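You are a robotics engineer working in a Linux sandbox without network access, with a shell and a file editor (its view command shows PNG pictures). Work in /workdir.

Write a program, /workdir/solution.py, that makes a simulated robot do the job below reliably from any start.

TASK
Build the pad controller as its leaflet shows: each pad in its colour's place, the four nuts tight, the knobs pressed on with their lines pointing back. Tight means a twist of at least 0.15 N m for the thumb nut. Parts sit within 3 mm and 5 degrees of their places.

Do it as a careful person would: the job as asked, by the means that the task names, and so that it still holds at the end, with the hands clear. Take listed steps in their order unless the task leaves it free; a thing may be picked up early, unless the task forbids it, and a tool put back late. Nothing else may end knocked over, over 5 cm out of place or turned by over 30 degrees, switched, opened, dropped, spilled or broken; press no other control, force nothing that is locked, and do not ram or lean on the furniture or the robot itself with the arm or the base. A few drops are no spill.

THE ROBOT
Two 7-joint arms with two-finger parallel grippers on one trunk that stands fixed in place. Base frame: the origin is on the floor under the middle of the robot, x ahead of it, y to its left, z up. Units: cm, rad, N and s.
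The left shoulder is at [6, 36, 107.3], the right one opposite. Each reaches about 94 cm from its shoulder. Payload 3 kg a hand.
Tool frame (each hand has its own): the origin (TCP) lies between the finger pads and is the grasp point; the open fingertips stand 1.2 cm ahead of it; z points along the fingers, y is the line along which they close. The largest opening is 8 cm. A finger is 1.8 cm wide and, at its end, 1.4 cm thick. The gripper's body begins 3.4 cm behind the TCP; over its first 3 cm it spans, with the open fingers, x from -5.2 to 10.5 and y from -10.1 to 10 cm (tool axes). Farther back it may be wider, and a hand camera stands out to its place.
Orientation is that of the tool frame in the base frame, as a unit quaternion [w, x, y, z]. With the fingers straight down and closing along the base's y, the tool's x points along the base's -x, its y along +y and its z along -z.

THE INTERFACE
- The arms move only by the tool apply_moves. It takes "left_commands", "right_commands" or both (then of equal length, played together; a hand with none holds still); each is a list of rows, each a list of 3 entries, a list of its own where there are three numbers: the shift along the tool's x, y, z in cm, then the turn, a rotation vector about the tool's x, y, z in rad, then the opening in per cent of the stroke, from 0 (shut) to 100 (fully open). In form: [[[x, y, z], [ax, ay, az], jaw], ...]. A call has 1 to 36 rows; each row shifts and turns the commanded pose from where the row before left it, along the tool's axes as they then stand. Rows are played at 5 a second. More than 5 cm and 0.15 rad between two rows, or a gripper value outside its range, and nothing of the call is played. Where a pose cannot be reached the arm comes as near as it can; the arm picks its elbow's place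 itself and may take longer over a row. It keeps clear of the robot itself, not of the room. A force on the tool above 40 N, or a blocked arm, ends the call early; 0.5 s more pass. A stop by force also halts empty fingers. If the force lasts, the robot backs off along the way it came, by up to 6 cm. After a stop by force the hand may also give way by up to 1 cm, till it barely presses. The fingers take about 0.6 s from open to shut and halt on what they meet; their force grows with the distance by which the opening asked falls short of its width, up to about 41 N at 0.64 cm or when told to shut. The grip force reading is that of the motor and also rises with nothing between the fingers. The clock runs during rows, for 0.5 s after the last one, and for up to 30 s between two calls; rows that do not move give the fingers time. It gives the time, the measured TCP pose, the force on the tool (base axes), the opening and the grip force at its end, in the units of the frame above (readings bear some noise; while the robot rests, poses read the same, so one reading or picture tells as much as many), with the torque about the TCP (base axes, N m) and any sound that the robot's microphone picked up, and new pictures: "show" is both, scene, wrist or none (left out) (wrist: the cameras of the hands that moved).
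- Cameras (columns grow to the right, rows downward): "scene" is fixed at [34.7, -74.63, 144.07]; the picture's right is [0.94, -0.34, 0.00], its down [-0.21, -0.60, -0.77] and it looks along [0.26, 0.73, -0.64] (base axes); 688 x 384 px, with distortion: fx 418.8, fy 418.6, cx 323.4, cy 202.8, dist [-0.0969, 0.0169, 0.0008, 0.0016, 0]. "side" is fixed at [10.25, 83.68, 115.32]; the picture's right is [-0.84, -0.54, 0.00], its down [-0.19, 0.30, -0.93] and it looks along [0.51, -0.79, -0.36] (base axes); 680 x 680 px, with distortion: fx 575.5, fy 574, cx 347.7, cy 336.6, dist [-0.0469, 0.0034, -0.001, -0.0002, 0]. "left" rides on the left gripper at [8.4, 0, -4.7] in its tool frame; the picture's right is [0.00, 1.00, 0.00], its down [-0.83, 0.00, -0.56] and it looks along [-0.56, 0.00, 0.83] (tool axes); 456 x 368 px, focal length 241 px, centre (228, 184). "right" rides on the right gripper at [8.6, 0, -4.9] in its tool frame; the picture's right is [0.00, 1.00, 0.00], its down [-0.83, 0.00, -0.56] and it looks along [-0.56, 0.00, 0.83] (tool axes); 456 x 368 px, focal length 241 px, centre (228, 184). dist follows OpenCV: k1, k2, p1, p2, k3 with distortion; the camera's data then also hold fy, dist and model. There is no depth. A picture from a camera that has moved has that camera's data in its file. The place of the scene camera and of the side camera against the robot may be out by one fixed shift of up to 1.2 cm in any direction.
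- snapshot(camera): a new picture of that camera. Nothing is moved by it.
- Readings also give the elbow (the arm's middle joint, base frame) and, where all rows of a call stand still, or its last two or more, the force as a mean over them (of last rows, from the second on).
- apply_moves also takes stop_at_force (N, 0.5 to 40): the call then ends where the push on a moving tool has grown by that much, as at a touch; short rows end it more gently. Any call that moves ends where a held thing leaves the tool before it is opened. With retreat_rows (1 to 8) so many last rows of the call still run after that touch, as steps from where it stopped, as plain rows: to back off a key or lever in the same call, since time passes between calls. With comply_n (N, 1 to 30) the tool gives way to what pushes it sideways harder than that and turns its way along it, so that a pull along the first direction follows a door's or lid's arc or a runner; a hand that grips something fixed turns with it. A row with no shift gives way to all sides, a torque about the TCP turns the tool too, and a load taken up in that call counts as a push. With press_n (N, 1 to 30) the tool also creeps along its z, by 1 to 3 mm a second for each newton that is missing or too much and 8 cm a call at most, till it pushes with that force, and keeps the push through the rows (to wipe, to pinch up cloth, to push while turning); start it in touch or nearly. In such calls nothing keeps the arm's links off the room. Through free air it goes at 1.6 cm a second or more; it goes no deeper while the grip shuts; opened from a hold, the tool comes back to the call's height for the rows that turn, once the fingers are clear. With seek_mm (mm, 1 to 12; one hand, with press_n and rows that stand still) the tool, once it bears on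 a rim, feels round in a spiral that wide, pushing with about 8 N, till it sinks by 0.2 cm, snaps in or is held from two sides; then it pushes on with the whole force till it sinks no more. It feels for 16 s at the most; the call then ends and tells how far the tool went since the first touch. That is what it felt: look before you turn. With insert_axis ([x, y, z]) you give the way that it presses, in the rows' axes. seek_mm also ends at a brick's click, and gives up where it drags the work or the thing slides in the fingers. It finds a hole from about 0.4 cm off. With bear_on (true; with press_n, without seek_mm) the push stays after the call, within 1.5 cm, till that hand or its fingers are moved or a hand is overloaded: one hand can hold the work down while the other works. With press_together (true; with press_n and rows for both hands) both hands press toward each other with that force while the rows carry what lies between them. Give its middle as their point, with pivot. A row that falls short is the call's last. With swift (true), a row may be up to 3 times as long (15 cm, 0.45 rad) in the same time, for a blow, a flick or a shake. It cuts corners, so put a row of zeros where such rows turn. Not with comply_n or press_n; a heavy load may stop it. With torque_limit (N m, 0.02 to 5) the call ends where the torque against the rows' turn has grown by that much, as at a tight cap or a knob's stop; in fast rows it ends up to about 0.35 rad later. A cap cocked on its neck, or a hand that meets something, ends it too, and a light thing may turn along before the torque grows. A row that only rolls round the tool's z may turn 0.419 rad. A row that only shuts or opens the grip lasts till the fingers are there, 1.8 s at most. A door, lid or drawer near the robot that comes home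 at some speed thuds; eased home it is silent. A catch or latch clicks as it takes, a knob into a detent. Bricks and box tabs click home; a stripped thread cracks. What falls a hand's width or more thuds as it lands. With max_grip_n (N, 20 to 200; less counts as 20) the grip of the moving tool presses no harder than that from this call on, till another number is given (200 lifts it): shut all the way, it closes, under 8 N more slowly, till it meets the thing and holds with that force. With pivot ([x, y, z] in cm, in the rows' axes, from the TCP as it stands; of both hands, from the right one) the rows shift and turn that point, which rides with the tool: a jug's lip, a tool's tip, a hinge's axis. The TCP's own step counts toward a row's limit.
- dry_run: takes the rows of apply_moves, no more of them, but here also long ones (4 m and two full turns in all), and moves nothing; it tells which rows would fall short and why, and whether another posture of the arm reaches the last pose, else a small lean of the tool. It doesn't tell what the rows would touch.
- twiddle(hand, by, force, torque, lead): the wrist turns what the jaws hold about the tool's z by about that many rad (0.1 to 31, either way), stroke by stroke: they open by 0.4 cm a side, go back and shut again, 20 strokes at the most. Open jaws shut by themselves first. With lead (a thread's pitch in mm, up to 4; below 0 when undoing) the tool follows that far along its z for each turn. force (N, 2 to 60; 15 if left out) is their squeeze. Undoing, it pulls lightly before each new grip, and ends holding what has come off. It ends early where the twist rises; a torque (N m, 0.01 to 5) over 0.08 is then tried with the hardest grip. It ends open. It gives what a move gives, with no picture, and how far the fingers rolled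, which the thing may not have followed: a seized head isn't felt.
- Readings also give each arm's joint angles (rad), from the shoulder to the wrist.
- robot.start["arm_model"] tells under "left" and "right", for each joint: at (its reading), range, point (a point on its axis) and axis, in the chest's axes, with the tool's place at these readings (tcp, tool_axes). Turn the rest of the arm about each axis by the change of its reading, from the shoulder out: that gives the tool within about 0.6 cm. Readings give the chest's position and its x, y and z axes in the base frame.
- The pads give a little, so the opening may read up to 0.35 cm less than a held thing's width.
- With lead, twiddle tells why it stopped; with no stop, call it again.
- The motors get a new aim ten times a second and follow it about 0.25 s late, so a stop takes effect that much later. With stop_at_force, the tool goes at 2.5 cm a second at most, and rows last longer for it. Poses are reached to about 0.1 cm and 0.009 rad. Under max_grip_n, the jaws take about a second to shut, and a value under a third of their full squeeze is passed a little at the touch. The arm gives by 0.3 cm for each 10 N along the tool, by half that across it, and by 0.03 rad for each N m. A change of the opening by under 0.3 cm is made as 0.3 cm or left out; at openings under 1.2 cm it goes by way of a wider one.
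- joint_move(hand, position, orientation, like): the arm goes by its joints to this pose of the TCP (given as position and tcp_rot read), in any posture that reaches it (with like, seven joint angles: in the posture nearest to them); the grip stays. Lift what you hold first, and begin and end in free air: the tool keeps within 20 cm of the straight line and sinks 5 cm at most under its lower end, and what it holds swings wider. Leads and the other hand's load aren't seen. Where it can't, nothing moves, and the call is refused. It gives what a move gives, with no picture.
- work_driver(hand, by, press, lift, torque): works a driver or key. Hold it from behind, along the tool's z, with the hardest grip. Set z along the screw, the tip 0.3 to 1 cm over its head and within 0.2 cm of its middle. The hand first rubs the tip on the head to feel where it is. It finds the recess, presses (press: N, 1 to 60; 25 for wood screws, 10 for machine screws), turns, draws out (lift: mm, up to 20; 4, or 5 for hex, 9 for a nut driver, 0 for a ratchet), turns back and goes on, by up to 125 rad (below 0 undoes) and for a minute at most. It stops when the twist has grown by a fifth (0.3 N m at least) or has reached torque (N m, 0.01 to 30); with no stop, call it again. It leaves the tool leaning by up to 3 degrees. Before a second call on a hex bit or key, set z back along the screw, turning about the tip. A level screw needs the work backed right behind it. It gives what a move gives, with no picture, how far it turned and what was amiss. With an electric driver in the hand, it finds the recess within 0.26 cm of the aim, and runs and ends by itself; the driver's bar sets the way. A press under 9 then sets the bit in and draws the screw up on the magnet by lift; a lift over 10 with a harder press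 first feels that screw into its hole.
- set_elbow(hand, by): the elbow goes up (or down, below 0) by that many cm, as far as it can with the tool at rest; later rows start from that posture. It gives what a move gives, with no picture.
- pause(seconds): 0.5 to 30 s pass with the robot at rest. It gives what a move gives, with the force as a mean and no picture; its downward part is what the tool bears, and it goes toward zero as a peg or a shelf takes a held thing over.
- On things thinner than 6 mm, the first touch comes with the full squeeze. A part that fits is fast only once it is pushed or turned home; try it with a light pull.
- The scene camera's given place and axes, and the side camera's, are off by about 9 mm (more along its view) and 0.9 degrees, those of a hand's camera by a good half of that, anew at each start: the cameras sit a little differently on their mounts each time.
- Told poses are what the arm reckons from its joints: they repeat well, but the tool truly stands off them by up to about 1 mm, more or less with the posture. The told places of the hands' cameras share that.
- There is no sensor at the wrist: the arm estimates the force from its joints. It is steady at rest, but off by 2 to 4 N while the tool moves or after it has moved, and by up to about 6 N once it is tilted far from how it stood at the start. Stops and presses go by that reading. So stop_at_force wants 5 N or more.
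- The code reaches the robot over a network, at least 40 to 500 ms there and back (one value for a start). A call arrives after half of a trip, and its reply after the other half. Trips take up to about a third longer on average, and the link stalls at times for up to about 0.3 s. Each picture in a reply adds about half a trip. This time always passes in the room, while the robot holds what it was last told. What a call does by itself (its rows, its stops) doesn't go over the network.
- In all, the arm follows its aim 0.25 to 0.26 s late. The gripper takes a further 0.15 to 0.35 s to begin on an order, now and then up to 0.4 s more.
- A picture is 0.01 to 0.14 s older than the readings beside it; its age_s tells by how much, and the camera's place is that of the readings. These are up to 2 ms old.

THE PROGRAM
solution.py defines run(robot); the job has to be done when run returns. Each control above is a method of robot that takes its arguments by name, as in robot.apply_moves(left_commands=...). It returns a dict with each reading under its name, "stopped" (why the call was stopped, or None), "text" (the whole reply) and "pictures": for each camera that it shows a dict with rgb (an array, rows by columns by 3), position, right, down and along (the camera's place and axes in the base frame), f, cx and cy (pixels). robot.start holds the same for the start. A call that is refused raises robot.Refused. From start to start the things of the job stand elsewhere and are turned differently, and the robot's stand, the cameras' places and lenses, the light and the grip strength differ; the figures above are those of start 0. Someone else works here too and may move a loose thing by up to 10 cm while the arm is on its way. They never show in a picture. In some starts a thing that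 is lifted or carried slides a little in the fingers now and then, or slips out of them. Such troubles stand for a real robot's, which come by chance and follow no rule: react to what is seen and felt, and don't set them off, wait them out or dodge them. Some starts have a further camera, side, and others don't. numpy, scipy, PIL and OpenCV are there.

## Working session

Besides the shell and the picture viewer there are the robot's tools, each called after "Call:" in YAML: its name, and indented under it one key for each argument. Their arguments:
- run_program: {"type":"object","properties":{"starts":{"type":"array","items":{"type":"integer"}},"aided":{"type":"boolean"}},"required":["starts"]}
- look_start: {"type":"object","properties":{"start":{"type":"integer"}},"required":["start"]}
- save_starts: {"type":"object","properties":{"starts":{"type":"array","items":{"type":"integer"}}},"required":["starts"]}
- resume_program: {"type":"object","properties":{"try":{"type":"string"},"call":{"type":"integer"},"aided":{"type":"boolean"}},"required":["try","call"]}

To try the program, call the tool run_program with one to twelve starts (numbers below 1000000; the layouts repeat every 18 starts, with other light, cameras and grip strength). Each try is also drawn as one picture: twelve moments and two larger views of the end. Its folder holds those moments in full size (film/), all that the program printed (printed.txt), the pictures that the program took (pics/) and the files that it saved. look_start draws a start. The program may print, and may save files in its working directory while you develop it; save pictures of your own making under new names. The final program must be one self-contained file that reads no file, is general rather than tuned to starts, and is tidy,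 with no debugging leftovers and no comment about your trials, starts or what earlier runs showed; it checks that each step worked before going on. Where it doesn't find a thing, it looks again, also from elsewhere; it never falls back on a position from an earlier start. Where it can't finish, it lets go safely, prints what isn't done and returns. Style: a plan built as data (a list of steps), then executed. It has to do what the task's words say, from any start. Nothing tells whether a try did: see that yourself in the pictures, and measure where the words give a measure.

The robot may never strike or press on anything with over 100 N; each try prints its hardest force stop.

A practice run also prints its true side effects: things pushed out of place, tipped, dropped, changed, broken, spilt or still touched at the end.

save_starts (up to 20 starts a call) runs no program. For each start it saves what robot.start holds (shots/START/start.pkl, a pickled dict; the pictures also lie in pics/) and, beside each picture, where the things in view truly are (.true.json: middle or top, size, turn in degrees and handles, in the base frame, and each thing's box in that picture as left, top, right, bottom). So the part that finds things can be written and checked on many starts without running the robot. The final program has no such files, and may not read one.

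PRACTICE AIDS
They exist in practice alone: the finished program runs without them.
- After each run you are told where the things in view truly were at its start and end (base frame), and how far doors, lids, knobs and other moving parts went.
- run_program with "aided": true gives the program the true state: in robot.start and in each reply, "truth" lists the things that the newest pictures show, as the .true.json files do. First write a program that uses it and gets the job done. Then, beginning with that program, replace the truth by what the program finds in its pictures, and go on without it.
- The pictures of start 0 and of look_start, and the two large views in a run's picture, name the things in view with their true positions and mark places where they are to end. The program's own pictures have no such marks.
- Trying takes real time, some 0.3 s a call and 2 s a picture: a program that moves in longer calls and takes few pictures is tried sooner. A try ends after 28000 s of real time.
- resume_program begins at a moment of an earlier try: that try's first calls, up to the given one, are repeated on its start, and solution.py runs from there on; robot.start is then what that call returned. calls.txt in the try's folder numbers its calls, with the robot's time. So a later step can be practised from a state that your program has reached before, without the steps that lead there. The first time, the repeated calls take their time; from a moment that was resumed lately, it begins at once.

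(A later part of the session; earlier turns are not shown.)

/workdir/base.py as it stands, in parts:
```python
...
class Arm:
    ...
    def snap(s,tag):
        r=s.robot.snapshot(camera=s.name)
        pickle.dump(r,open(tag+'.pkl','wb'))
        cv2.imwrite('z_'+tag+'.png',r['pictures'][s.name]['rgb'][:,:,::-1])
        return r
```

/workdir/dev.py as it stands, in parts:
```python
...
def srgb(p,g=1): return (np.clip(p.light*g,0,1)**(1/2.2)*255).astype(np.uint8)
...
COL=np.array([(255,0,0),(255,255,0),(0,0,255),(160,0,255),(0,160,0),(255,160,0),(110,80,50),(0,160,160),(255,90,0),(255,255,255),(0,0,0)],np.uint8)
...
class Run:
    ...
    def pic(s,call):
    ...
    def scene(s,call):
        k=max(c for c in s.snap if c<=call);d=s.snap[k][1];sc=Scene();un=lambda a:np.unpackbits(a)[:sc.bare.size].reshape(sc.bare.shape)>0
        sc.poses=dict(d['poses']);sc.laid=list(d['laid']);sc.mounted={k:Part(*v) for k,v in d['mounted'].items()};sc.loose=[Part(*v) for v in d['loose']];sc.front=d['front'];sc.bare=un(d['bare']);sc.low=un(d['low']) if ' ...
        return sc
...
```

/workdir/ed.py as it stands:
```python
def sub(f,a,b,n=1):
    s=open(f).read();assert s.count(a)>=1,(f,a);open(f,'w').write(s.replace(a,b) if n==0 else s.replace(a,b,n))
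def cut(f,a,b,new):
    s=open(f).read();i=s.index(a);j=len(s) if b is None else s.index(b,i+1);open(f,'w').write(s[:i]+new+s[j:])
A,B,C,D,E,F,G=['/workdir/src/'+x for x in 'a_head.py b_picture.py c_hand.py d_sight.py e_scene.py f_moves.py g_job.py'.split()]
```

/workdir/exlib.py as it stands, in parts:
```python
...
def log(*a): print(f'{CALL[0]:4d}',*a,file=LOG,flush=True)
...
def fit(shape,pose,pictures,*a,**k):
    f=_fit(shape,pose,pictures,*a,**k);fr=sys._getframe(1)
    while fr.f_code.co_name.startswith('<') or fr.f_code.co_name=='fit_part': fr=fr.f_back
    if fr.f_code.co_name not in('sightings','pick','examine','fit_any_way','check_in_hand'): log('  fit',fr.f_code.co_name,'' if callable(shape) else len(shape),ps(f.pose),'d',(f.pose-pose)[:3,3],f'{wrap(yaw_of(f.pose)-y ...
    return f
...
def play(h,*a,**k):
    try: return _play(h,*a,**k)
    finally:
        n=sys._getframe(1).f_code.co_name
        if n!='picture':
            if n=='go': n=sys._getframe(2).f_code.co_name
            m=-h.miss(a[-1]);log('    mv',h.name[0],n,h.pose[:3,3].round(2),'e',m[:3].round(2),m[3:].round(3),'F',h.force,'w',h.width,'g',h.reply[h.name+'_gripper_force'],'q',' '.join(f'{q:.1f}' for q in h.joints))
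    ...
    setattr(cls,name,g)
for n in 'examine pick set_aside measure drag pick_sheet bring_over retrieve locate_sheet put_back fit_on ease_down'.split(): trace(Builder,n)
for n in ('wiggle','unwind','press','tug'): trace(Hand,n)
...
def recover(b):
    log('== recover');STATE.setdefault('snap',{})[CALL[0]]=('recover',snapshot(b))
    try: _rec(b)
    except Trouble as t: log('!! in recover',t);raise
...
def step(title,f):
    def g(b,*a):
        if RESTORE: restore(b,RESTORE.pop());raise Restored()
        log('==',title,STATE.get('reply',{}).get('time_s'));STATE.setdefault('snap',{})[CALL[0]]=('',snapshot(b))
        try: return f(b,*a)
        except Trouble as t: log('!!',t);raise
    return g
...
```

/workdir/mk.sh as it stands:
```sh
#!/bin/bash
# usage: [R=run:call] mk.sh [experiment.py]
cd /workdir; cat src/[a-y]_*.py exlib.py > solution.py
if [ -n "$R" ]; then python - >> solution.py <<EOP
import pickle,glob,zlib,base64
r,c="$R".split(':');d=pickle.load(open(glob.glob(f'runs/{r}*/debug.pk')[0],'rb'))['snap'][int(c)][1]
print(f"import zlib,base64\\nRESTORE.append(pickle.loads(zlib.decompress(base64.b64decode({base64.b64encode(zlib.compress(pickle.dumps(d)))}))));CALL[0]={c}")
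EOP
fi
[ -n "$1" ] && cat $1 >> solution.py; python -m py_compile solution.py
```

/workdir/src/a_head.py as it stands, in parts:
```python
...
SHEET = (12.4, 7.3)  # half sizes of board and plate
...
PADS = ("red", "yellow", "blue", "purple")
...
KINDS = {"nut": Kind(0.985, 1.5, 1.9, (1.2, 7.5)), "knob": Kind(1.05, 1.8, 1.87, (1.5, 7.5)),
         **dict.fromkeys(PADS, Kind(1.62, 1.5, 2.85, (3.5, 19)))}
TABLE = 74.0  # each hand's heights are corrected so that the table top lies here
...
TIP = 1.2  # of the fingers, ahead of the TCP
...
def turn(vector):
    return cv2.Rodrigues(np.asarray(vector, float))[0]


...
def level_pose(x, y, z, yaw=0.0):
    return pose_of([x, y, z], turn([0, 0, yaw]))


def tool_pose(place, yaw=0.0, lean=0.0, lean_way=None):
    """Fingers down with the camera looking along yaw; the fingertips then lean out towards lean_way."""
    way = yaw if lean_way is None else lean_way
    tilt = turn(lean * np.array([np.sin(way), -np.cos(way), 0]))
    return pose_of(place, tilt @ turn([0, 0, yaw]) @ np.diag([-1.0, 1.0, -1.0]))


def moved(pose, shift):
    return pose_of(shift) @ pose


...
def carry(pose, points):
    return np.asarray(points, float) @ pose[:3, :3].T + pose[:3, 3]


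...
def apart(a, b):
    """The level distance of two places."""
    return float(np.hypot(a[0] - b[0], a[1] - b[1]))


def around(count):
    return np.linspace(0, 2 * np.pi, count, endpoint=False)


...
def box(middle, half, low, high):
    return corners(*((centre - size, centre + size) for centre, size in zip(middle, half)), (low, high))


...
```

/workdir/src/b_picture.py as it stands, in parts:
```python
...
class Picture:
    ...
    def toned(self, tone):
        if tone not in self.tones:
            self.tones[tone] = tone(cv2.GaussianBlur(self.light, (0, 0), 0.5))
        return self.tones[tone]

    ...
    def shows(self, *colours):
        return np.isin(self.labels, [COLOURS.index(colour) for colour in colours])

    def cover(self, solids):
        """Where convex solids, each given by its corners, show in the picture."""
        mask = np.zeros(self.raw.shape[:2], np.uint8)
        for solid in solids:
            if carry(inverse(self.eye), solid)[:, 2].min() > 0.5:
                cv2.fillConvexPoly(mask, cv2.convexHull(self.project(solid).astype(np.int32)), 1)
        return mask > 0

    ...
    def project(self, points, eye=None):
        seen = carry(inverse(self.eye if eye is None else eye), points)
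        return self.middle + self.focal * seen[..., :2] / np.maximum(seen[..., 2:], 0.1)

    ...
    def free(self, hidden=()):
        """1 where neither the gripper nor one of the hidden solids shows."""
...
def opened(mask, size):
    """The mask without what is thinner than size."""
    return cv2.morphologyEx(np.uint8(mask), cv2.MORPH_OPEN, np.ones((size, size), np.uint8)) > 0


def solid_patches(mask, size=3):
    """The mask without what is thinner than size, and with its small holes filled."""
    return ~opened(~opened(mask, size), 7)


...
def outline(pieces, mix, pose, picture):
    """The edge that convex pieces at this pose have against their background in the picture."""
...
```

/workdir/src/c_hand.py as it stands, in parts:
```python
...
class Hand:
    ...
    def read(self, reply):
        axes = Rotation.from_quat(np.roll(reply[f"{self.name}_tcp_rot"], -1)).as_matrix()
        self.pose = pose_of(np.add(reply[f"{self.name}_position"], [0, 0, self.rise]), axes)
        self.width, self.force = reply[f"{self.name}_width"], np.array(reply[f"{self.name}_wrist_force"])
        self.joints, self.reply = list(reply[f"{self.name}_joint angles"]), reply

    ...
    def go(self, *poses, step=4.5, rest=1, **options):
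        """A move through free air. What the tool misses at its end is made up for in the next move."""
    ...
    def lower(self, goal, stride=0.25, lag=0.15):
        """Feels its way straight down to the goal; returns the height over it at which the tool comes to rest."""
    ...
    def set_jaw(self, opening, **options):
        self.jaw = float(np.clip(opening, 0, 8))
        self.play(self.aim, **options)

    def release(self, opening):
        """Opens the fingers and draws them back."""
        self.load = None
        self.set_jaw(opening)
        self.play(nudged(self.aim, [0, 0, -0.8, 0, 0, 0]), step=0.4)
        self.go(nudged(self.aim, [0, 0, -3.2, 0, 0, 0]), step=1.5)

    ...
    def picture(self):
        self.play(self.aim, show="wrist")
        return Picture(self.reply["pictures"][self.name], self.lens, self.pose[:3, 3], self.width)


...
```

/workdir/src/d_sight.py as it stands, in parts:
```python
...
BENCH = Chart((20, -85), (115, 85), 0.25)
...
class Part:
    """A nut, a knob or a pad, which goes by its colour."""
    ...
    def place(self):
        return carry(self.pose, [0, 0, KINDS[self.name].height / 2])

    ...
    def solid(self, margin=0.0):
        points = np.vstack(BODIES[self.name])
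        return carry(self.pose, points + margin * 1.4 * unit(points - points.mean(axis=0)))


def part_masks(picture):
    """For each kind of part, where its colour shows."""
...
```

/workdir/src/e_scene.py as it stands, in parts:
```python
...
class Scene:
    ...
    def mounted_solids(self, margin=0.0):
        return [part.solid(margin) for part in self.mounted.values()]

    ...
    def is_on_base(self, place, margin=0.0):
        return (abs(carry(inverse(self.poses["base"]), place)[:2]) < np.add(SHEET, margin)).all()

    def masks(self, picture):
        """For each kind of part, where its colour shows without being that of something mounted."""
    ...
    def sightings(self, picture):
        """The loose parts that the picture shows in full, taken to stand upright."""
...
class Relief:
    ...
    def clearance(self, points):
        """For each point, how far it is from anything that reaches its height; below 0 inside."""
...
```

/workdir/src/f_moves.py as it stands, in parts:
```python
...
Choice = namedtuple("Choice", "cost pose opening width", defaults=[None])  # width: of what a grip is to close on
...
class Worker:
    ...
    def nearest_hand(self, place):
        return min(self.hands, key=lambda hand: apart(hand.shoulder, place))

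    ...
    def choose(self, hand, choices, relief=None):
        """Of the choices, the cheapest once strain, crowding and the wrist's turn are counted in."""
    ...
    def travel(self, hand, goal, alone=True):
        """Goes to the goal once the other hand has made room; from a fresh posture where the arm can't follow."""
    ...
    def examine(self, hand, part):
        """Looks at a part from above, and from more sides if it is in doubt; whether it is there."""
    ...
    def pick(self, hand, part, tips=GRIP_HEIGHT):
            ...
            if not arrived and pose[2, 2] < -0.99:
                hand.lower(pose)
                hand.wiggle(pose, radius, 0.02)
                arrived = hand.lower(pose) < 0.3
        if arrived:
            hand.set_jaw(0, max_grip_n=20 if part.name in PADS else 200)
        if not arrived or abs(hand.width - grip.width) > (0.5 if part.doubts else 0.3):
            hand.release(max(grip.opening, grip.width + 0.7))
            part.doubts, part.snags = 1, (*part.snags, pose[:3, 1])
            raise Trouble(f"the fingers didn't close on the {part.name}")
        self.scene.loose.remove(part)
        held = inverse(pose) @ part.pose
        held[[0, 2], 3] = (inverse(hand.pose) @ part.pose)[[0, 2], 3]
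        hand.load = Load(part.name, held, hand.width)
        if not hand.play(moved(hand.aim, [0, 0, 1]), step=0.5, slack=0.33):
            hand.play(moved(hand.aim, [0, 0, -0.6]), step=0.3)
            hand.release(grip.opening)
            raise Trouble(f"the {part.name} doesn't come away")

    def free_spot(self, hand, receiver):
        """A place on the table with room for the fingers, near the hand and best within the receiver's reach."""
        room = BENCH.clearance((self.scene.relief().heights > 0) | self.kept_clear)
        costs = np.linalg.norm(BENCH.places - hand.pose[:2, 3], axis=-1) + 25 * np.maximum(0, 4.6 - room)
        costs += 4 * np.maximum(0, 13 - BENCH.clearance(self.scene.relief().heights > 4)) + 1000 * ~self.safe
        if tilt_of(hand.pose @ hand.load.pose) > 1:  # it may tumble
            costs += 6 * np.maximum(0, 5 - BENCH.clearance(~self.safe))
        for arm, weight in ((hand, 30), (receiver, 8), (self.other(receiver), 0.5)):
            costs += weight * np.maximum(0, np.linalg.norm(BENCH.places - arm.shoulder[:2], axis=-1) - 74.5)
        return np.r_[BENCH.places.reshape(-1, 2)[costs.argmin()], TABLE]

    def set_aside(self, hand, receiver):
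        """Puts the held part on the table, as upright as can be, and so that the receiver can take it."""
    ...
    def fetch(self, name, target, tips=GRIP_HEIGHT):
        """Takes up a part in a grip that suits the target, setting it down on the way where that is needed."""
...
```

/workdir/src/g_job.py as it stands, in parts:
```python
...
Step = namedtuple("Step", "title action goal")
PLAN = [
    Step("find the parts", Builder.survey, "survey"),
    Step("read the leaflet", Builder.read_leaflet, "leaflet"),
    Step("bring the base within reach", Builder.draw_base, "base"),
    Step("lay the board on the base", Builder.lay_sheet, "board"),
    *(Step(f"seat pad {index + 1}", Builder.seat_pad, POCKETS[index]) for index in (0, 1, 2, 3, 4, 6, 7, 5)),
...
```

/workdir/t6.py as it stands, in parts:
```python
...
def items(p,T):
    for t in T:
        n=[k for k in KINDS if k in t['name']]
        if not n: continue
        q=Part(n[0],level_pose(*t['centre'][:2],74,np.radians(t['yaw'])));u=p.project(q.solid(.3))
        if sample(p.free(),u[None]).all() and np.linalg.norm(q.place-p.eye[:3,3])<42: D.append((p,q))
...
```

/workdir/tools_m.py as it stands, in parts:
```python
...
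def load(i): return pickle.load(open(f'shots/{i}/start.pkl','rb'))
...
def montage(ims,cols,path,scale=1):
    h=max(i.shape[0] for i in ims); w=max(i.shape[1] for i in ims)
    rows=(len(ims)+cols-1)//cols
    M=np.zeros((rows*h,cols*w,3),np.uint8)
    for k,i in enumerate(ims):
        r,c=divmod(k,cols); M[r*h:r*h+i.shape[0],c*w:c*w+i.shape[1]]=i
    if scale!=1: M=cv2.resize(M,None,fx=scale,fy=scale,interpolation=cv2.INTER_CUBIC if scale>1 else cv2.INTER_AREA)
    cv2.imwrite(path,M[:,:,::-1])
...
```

```bash
cd /workdir; n=$(grep -n "DROP knob" runs/036_start87/log.txt | tail -1 | cut -d: -f1); tail -n +$n runs/036_start87/log.txt | grep -v -E " mv |fit measure|look<measure" | head -44 | cut -c1-200; grep -E "^ *(57[4-9]|58[0-5]) .* mv " runs/036_start82/log.txt | cut -c1-150; grep -c "pick left blue" runs/036_start82/log.txt; grep "pick<g" runs/036_start82/log.txt | tail -7
python - <<'EOF'
from dev import *
a=Run('036_start80');b=Run('036_start82');c=Run('036_start87')
ims=[srgb(a.pic(k),1.5)[::-1,::-1] for k in (681,685,687)]+[srgb(b.pic(k),1.5)[::-1,::-1] for k in (572,574,564)]
montage(ims,3,'tmp/m1.png',1.3)
EOF
```

```text
1149 DROP knob 13 16
1151 !! the knob has slipped out of the fingers
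1151 == recover
1152 > retrieve left knob [59.534 14.572 77.969]
1154   pic left look<retrieve [55.700 12.450 93.048 y-2.623 t0.494 0.277]
1154 > examine left knob[62.106 13.567 74.000 y2.253 t0.000 0.000]?2
1156   pic left look<examine [58.260 11.410 89.958 y-2.621 t0.492 0.280]
1158   pic left look<examine [63.600 13.900 84.928 y3.123 t0.002 -0.001]
1160   pic left look<examine [61.530 15.290 84.898 y-1.162 t-0.001 -0.002]
1162   pic left look<examine [61.100 12.690 84.838 y0.847 t0.002 0.000]
1162   anyway knob [62.764 14.558 74.961 y-2.324 t-0.637 -0.767] tilt 1.50 share 0.65 125 true [70.2 -6.9 77.7] -89.0 tilt 0 [76.8, 78.6]
1162 > pick left knob[62.764 14.558 74.961 y-2.324 t-0.637 -0.767]?1
1164   pic left pick<g [60.340 11.740 78.228 y-2.265 t0.437 0.523]
1164   part pick knob [62.695 14.493 74.961 y0.899 t-0.620 -0.781] d [-0.069 -0.065  0.   ] -3.061 share 0.51 23 true [70.2 -6.9 77.7] -89.0 tilt 0 [76.8, 78.6]
1166   STOP apply_moves stopped in row 4 (left hand): the force on the tool changed by as much as was asked; the commanded pose now lies on the row's line, as far along as the tool got None
1169 !! in recover the fingers didn't close on the knob
1169 == recover
1170 > retrieve left knob [59.534 14.572 77.969]
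1172   pic left look<retrieve [56.710 11.090 93.018 y-2.263 t0.358 0.440]
1172 > examine left knob[62.275 13.850 74.000 y-0.299 t0.000 0.000]?1
1174   pic left look<examine [59.510 10.500 90.018 y-2.264 t0.361 0.433]
1176   pic left look<examine [63.740 13.960 84.978 y3.128 t0.002 0.004]
1178   pic left look<examine [61.670 15.330 84.888 y-1.158 t0.005 -0.004]
1180   pic left look<examine [61.210 12.810 84.878 y0.844 t-0.001 0.000]
1180   anyway knob [62.773 14.577 75.008 y-2.342 t-0.641 -0.764] tilt 1.50 share 0.79 151 true [70.2 -6.9 77.7] -89.0 tilt 0 [76.8, 78.6]
1180 > pick left knob[62.773 14.577 75.008 y-2.342 t-0.641 -0.764]?1
1182   pic left pick<g [61.050 12.520 78.838 y-2.271 t0.281 0.334]
1182   part pick knob [62.744 14.522 75.008 y-2.322 t-0.625 -0.777] d [-0.029 -0.054  0.   ] 0.020 share 0.64 29 true [70.2 -6.9 77.7] -89.0 tilt 0 [76.8, 78.6]
1184   STOP apply_moves stopped in row 5 (left hand): the force on the tool changed by as much as was asked; the commanded pose now lies on the row's line, as far along as the tool got None
1187 !! in recover the fingers didn't close on the knob
1187 == recover
1188 > retrieve left knob [59.534 14.572 77.969]
1190   pic left look<retrieve [56.710 11.230 93.128 y-2.269 t0.360 0.429]
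1190 > examine left knob[62.113 13.600 74.000 y2.725 t0.000 0.000]?1
1192   pic left look<examine [59.290 10.270 90.038 y-2.269 t0.360 0.429]
1194   pic left look<examine [63.860 13.920 84.898 y3.124 t-0.000 0.003]
1196   pic left look<examine [61.720 15.360 84.878 y-1.155 t0.006 -0.004]
1198   pic left look<examine [61.320 12.780 84.898 y0.846 t0.002 0.002]
1198   anyway knob [62.786 14.563 75.009 y-2.324 t-0.632 -0.773] tilt 1.51 share 0.78 150 true [70.2 -6.9 77.7] -89.0 tilt 0 [76.8, 78.6]
1198 > pick left knob[62.786 14.563 75.009 y-2.324 t-0.632 -0.773]?1
1200   pic left pick<g [62.220 13.930 79.218 y-0.687 t-0.001 -0.003]
1200   part pick knob [62.771 14.506 75.009 y0.802 t-0.668 -0.742] d [-0.015 -0.057  0.   ] 3.126 share 0.56 25 true [70.2 -6.9 77.7] -89.0 tilt 0 [76.8, 78.6]
1202   STOP apply_moves stopped in row 4 (left hand): the force on the tool changed by as much as was asked; the commanded pose now lies on the row's line, as far along as the tool got None
1203 > wiggle [62.170 13.838 75.713 y-0.686 t0.000 0.000] 0.15 0.02
 575     mv l pick [56.55  9.09 78.23] e [-0.05 -0.06  0.03] [ 0.001 -0.002  0.001] F [-0.2  1.6 -0.6] w 3.74 g 0.1 q 0.5 0.6 -0.0 2.1 0.0 0.5 1.1
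 576     mv l pick [56.71  9.08 77.31] e [ 0.11 -0.07  1.31] [-0.003 -0.005  0.002] F [0.7 1.3 1.3] w 3.74 g 0.1 q 0.5 0.6 -0.0 2.1 0.0 0.4 1.1
 577     mv l lower [56.7   9.1  77.27] e [ 0.03 -0.01  0.21] [-0.003 -0.005 -0.001] F [2.  0.3 4.4] w 3.78 g 0.7 q 0.5 0.6 -0.0 2.1 0.0 0.4 1.1
 578     mv l wiggle [56.56  9.08 77.27] e [-0.04 -0.07  0.22] [-0.003 -0.005 -0.002] F [-0.1  2.3  5.8] w 3.72 g 0.1 q 0.5 0.6 -0.0 2.1 0.0 0.4 1.1
 579     mv l lower [56.57  9.09 77.22] e [-0.05 -0.09  0.42] [-0.006 -0.006 -0.004] F [-2.6  1.7  9.4] w 3.7 g 0.0 q 0.5 0.6 -0.0 2.1 0.0 0.4 1.0
 580     mv l lower [56.58  9.1  77.17] e [-0.05 -0.1   0.62] [-0.009 -0.011 -0.004] F [-2.8  1.8 13.8] w 3.7 g 0.1 q 0.5 0.6 -0.0 2.1 0.1 0.4 1.0
 581     mv l wiggle [56.59  9.08 77.24] e [-0.01 -0.07  0.29] [-0.011 -0.005 -0.009] F [-1.6 -0.1  6.6] w 3.76 g 0.2 q 0.5 0.6 -0.0 2.1 0.1 0.4 1.0
 582     mv l lower [56.59  9.08 77.2 ] e [-0.02 -0.1   0.5 ] [-0.014 -0.009 -0.009] F [-2.3  0.9 10.3] w 3.74 g 0.1 q 0.5 0.6 -0.0 2.1 0.1 0.4 1.0
 583     mv l set_jaw [56.59  9.08 77.2 ] e [-0.02 -0.1   0.5 ] [-0.014 -0.009 -0.009] F [-2.4  0.6 10.1] w 3.74 g 0.0 q 0.5 0.6 -0.0 2.1 0.1 0.4 1.0
 584     mv l release [56.45  9.23 77.38] e [-0.16  0.05 -0.12] [-0.003  0.003 -0.005] F [ 0.9  0.9 -1.7] w 3.74 g 0.0 q 0.5 0.6 -0.0 2.1 0.1 0.4 1.0
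 585     mv l release [56.54  9.19 80.66] e [-0.07  0.01 -0.04] [-0.003  0.003 -0.005] F [ 0.   1.1 -2.4] w 3.74 g 0.0 q 0.5 0.5 -0.0 2.1 0.0 0.5 1.0
11
 574   pic left pick<g [56.590 9.050 79.527 y0.558 t-0.006 -0.003]
 602   pic left pick<g [56.570 9.130 79.467 y0.557 t0.002 -0.003]
 632   pic left pick<g [56.610 9.110 79.497 y0.573 t-0.001 -0.004]
 662   pic left pick<g [56.520 9.080 79.477 y-1.011 t-0.001 -0.001]
 690   pic left pick<g [56.550 9.120 79.557 y0.561 t0.000 -0.000]
 718   pic left pick<g [56.570 9.030 79.527 y-1.009 t0.003 0.001]
 746   pic left pick<g [56.640 9.100 79.497 y0.566 t-0.003 -0.002]
```

View /workdir/tmp/m1.png

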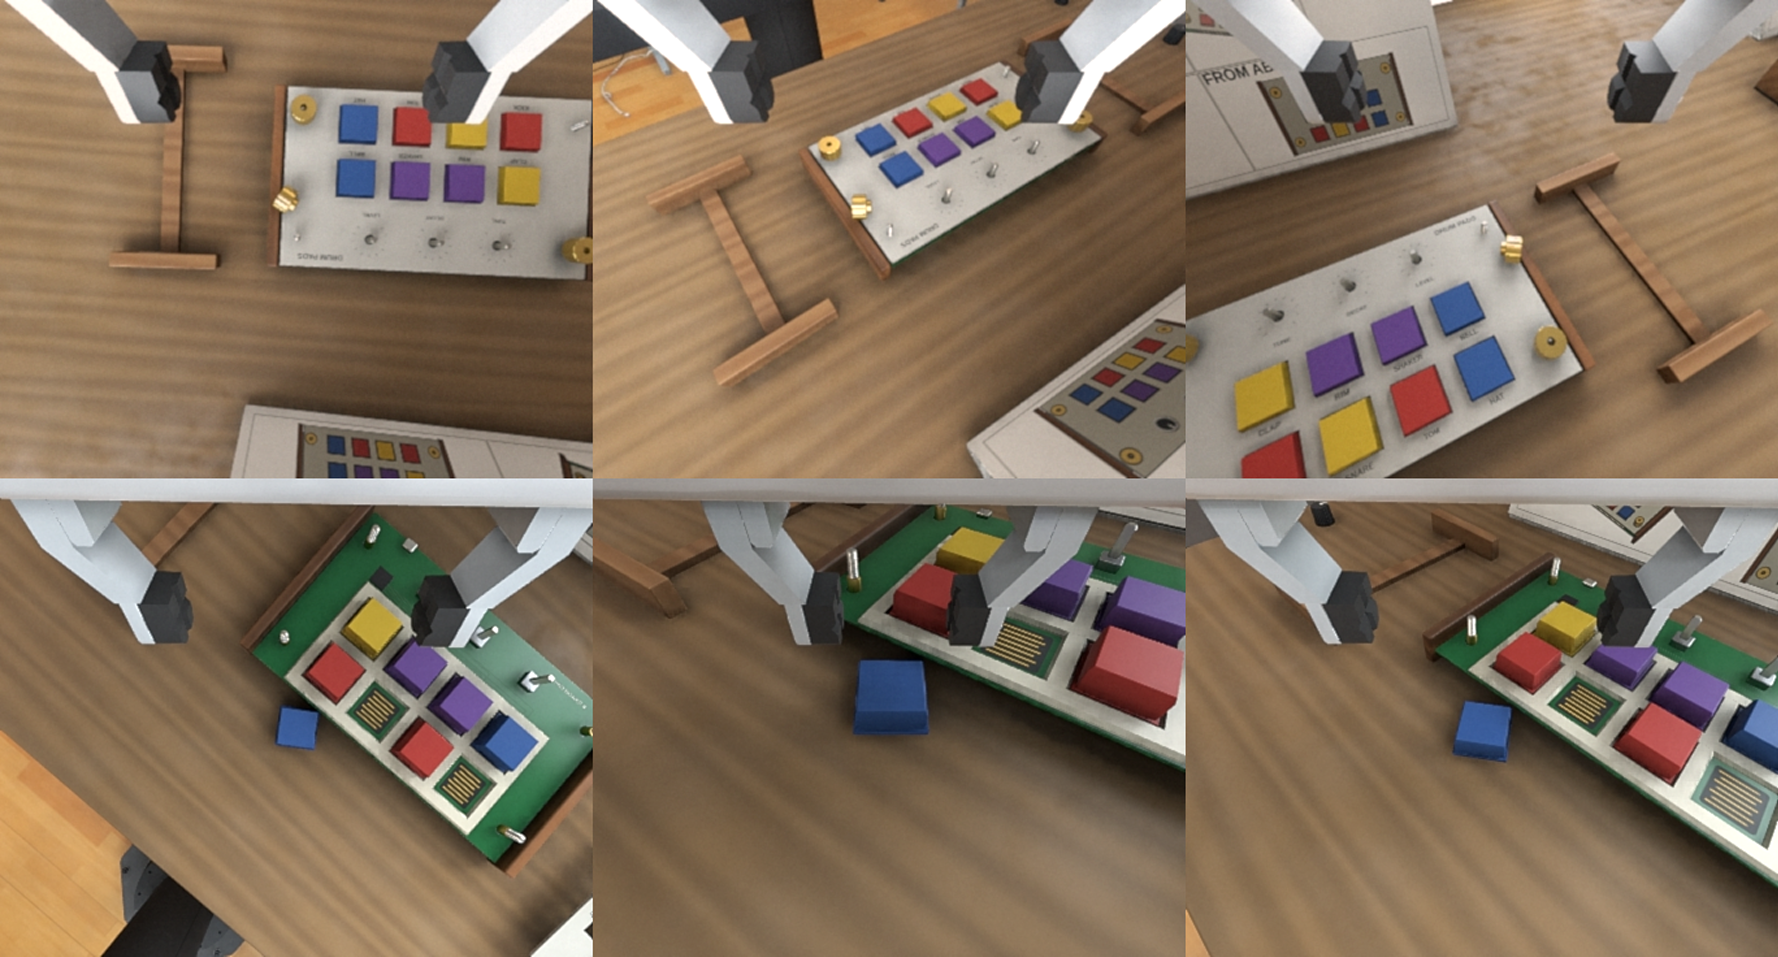

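```bash
cd /workdir; cat > t14.py <<'EOF'
from dev import *
out=[]
for name,c,P,kind in [('036_start80',c,(68.5,-17.9,77.7),'nut') for c in (681,685,687,689)]+[('036_start87',c,(62.2,13.9,75),'knob') for c in (1156,1160)]:
    R=Run(name)
    p=R.pic(c);sc=R.scene(c);m=sc.masks(p)[kind]
    u=p.project(np.array(P))
    I=srgb(p,1.5);J=I.copy();J[m]=(255,0,255);L=COL[p.labels]
    x,y=u.astype(int);r=30 if kind=='nut' else 60
    for K in (I,J,L):
        K=cv2.copyMakeBorder(K,r,r,r,r,0);out.append(cv2.resize(K[y:y+2*r,x:x+2*r],(240,240),interpolation=cv2.INTER_NEAREST))
montage(out,6,'tmp/m1.png',1)
EOF
python t14.py; grep -n -B14 "doesn't go into" runs/036_start86/log.txt | grep -v "best_of" | cut -c1-170;  grep -H "DROP nut" runs/03[0-6]*/log.txt | wc -l
```

```text
450- 300   inhand purple unseen [0.056 0.    1.743] d [0. 0. 0.] [0. 0. 0.]
451- 300 > wiggle [66.018 -4.209 77.505 y-1.570 t0.000 0.000] 0.3 0.03
452- 301     mv l wiggle [66.11 -4.17 77.75] e [0.09 0.04 0.19] [-0.     0.003  0.002] F [-0.6 -0.6  4.3] w 2.82 g 17.8 q 1.0 1.0 -0.6 1.4 0.6 0.9 -1.3
453- 302     mv l lower [66.1  -4.16 77.75] e [0.12 0.06 0.35] [-0.     0.003  0.002] F [-1.2  1.6  9.2] w 2.82 g 17.9 q 1.0 1.0 -0.6 1.4 0.6 0.9 -1.3
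454- 303   pic left fit_on<g [66.100 -4.160 77.753 y-1.569 t-0.003 0.001]
459- 303   inhand purple unseen [0.056 0.    1.743] d [0. 0. 0.] [0. 0. 0.]
460: 303 !! the purple doesn't go into its place
37
```

View /workdir/tmp/m1.png

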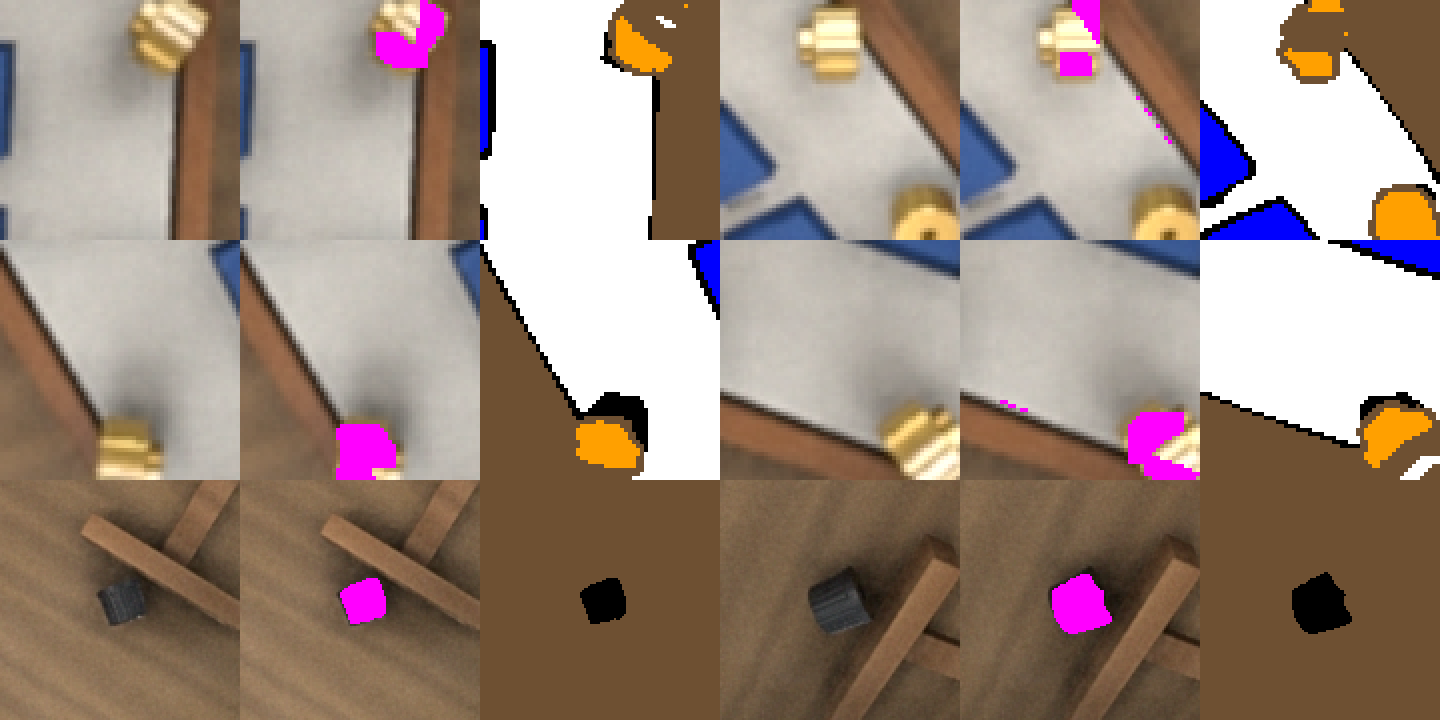

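```bash
cd /workdir; cat > t16.py <<'EOF'
from dev import *
def masks2(self, picture):
    masks, green = part_masks(picture), picture.toned(np.asarray)[..., 1]
    for part in self.mounted.values():
        masks[part.name] &= ~picture.cover([part.solid(0.15)])
    if "plate" in self.laid:
        plate = picture.cover([carry(self.poses["plate"], box((0, 0), SHEET, 0, 0)), *self.mounted_solids()])
        white = green[plate & picture.shows("white", "black")]
        dark = masks["knob"] & (green < 0.3 * (np.median(white) if len(white) else 1))
        warm = plate & picture.shows("brass", "wood") & ~picture.cover(self.mounted_solids(MG)[:0] + [part.solid(0.15) for part in self.mounted.values() if part.name == "nut"])
        masks["nut"] = solid_patches(masks["nut"] & ~plate | opened(warm, 5))
        masks["knob"] &= ~plate | opened(solid_patches(dark), 5)
    return {name: mask & (picture.free() > 0) for name, mask in masks.items()}
MG=0.1
old=Scene.masks;tot=np.zeros((2,3),int)
for d in sorted(glob.glob('runs/03[356]_*')):
    if 'DROP nut' not in open(d+'/log.txt').read(): continue
    R=Run(d[5:]);n=0
    for c,m in sorted(R.pics.items()):
        if m['tag']!='look<retrieve': continue
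        sc=R.scene(c)
        if 'plate' not in sc.laid or not any(f[0]=='nut' for f in R.snap[max(k for k in R.snap if k<=c)][1]['fallen']): continue
        n+=1
        if n>6: break
        try: p=R.pic(c)
        except Exception as e: continue
        T=[np.array(t['centre']) for t in m['truth'] or [] if 'nut' in t['name'] and sc.is_on_base(np.array(t['centre']),1) and not any(apart(t['centre'],q.place)<.5 for q in sc.mounted.values())]
        res=[]
        for i,f in enumerate((old,masks2)):
            Scene.masks=f
            S=[q for q in sc.sightings(p) if q.name=='nut' and sc.is_on_base(q.place,1)]
            hit=sum(any(apart(q.place,t)<1.2 for q in S) for t in T);false=sum(not any(apart(q.place,t)<1.2 for t in T) for q in S)
            tot[i]+=(len(T),hit,false);res.append((hit,false))
        if res[0]!=res[1] or res[1][0]<len(T): print(d[5:],c,[t.round(1).tolist() for t in T],res)
print(tot)
EOF
time python t16.py
```

```text
[[0 0 0]
 [0 0 0]]
real	0m0.812s
user	0m0.926s
sys	0m0.060s
```

```bash
cd /workdir; python - <<'EOF'
from dev import *
R=Run('036_start80');print([(k,v[0],[f[0] for f in v[1]['fallen']]) for k,v in R.snap.items() if 670<k<700], R.pics[681]['tag'])
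EOF
sed -i "s/ or not any(f\[0\]=='nut' for f in R.snap.*: continue/ or not any(0<c-k<16 for k in drops): continue/; s/    R=Run(d\[5:\]);n=0/    R=Run(d[5:]);n=0;drops=[int(l.split()[0]) for l in open(d+'\/log.txt') if 'DROP nut' in l]/; s/if n>6/if n>14/" t16.py; time python t16.py
```

```text
[(679, 'recover', []), (695, '', [])] look<retrieve
033_start59 1530 [[63.0, 17.3, 77.7]] [(0, 0), (1, 0)]
036_start80 681 [[70.9, -19.0, 77.7]] [(0, 0), (1, 0)]
036_start80 685 [[70.9, -19.0, 77.7]] [(0, 0), (1, 0)]
036_start80 687 [[70.9, -19.0, 77.7]] [(0, 2), (0, 2)]
[[14 10  2]
 [14 13  2]]
real	0m4.367s
user	0m4.308s
sys	0m0.212s
```

```bash
cd /workdir; cat > p9.py <<'EOF'
from ed import *
cut(E,'''        masks, green = part_masks(picture), picture.toned(np.asarray)[..., 1]''','''        return {name: mask & (picture.free() > 0)''','''        taken = {name: picture.cover(part.solid(0.15) for part in self.mounted.values() if part.name == name)
                 for name in KINDS}
        masks = {name: mask & ~taken[name] for name, mask in part_masks(picture).items()}
        if "plate" in self.laid:
            plate = picture.cover([carry(self.poses["plate"], box((0, 0), SHEET, 0, 0)), *self.mounted_solids()])
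            green = picture.toned(np.asarray)[..., 1]
            white = green[plate & picture.shows("white", "black")]
            dark = masks["knob"] & (green < 0.3 * (np.median(white) if len(white) else 1))
            warm = plate & picture.shows("brass", "wood") & ~taken["nut"]
            masks["nut"] = solid_patches(masks["nut"] & ~plate | opened(warm, 5))
            masks["knob"] &= ~plate | opened(solid_patches(dark), 5)
''')
sub(F,'''            part.doubts, part.snags = 1, (*part.snags, pose[:3, 1])
''','''            part.doubts, part.snags = 1, (*part.snags, pose[:3, 1])
            self.draw_out(hand, part)
''')
sub(F,'''    def free_spot(self''','''    def draw_out(self, hand, part):
        """Where a part lies hemmed in on the table, lays the shut fingertips on it and slides it into the open."""
        relief, heights = self.scene.relief(part), part.solid()[:, 2]
        if heights.min() > TABLE + 0.5 or relief.clearance(part.place[None])[0] > 3.5:
            return
        ways = [3.5 * turn([0, 0, angle])[:, 0] for angle in around(16)]
        way = max(ways, key=lambda way: relief.clearance(part.place + np.outer([0.2, 0.5, 1], way)).sum())
        top = np.r_[part.place[:2], heights.max() + TIP]
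        touches = [Choice(3 * share, tool_pose(top + share * way, yaw), 0)
                   for share, yaw in product((0, 0.12, 0.24), around(24))]
        hand.jaw, pose = 0.0, self.choose(hand, touches, relief).pose
        self.travel(hand, moved(pose, [0, 0, 1.5]))
        if abs(hand.lower(moved(pose, [0, 0, -0.8])) - 0.8) < 0.4:
            hand.play(moved(hand.aim, way), step=0.35, rest=1)
            part.pose = moved(part.pose, 0.75 * way)
        hand.release(0.0)

    def free_spot(self''')
EOF
python p9.py; sed -i "s/fit_on ease_down'/fit_on ease_down draw_out'/; s/while fr.f_code.co_name.startswith('<') or fr.f_code.co_name=='fit_part'/while fr.f_code.co_name.startswith('<') or fr.f_code.co_name in('fit_part','best_of')/" exlib.py
cat > ex19.py <<'EOF'
import random
RNG=[None];DONE=set()
def trial(b,goal):
    k=goal[1];name=['knob','nut',None,'knob',None,'nut','knob',None][k];sc=b.scene
    if RNG[0] is None: RNG[0]=random.Random(int(b.hands[0].robot.start['pictures']['left']['rgb'].sum()))
    r=RNG[0];name=name or PADS[k%4]
    if k in DONE: return
    DONE.add(k)
    base=sc.poses['base'];side=r.choice((-1,1));rad=KINDS[name].radius*(1.3 if name in PADS else 1.1)
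    rel=sc.relief();cl=BENCH.clearance(rel.heights>0);tall=BENCH.clearance(rel.heights>8)
    near=np.zeros(cl.shape,bool)
    near|=BENCH.outline(carry(b.trestles['board'],box((0,0),(13,8),0,0)))|BENCH.outline(carry(base,box((0,0),(16,10),0,0)))
    parts=BENCH.clearance(np.any([BENCH.outline(p.solid(.5)) for p in sc.loose],axis=0))
    ok=near&(cl>rad-.1)&(cl<rad+.35)&(tall>12)&(parts>3)&(np.min([np.linalg.norm(BENCH.places-h.shoulder[:2],axis=-1) for h in b.hands],axis=0)<70)
    spot=np.r_[r.choice(list(BENCH.places[ok])),TABLE]
    hand=b.fetch(name,spot);load=hand.load
    lean=0 if name in PADS or r.random()<.25 else -0.95
    ch=[]
    for yaw in around(12)+r.random():
        pose=tool_pose(spot,yaw,lean);pose=moved(pose,[*(spot-Part(name,pose@load.pose).place)[:2],0]);pose[2,3]=TABLE+(3.5 if lean==0 else 3.9)
        ch+=[Choice(.5*r.random()+3*up,moved(pose,[0,0,up]),hand.width+1) for up in (0,.7,1.4)]
    pose=b.choose(hand,ch).pose;b.travel(hand,moved(pose,[0,0,1]));hand.go(pose,step=.5)
    log('DROP',name,spot,lean);hand.load=None;hand.set_jaw(hand.width+1);hand.go(moved(hand.aim,[0,0,3]))
    b.fallen.append(Part(name,level_pose(*spot)));b.recover()
def take(b,goal):
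    k=goal[1];name=['knob','nut',None,'knob',None,'nut','knob',None][k] or PADS[k%4]
    for part in [p for p in b.scene.loose if p.name==name and not p.doubts]:
        if b.scene.relief(part).clearance(part.place[None])[0]<2.8:
            hand=b.nearest_hand(part.place)
            if b.examine(hand,part): b.pick(hand,part);b.set_aside(hand,hand)
            return
    for part in [p for p in b.scene.loose if p.name==name and p.snags]:
        hand=b.nearest_hand(part.place)
        if b.examine(hand,part): b.pick(hand,part);b.set_aside(hand,hand)
PLAN[4:]=[Step(f'{t} {k}',step(f'{t} {k}',f),(t,k)) for k in range(8) for t,f in (('drop',trial),('take',take))]
EOF
./mk.sh ex19.py; python t16.py | tail -2; python t15.py | cut -c1-60
```

```text
[[14 13  2]
 [14 13  2]]
033_start55  |  1006  |  [((69.1, -10.2), 1)]  |  [((69.2, -
033_start55  |  1008  |  [((69.0, -10.2), 1)]  |  [((69.0, -
033_start55  |  1010  |  [((69.3, -10.3), 1)]  |  [((69.3, -
035_start66  |  1164  |  [((71.5, 6.5), 1)]  |  [((71.5, 6.5
035_start66  |  1166  |  [((71.3, 6.4), 1)]  |  [((71.7, 6.5
035_start66  |  1168  |  [((71.5, 6.5), 1)]  |  [((71.5, 6.5
035_start72  |  1229  |  []  |  []  |  []  |  []  |  []
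035_start72  |  1231  |  []  |  []  |  []  |  []  |  []
035_start72  |  1233  |  []  |  []  |  []  |  []  |  []
035_start75  |  1272  |  [((65.0, 0.8), 1)]  |  [((65.0, 0.8
035_start75  |  1277  |  [((65.0, 0.6), 0)]  |  [((65.0, 0.6
035_start75  |  1279  |  [((64.8, 0.5), 0)]  |  [((64.8, 0.5
```

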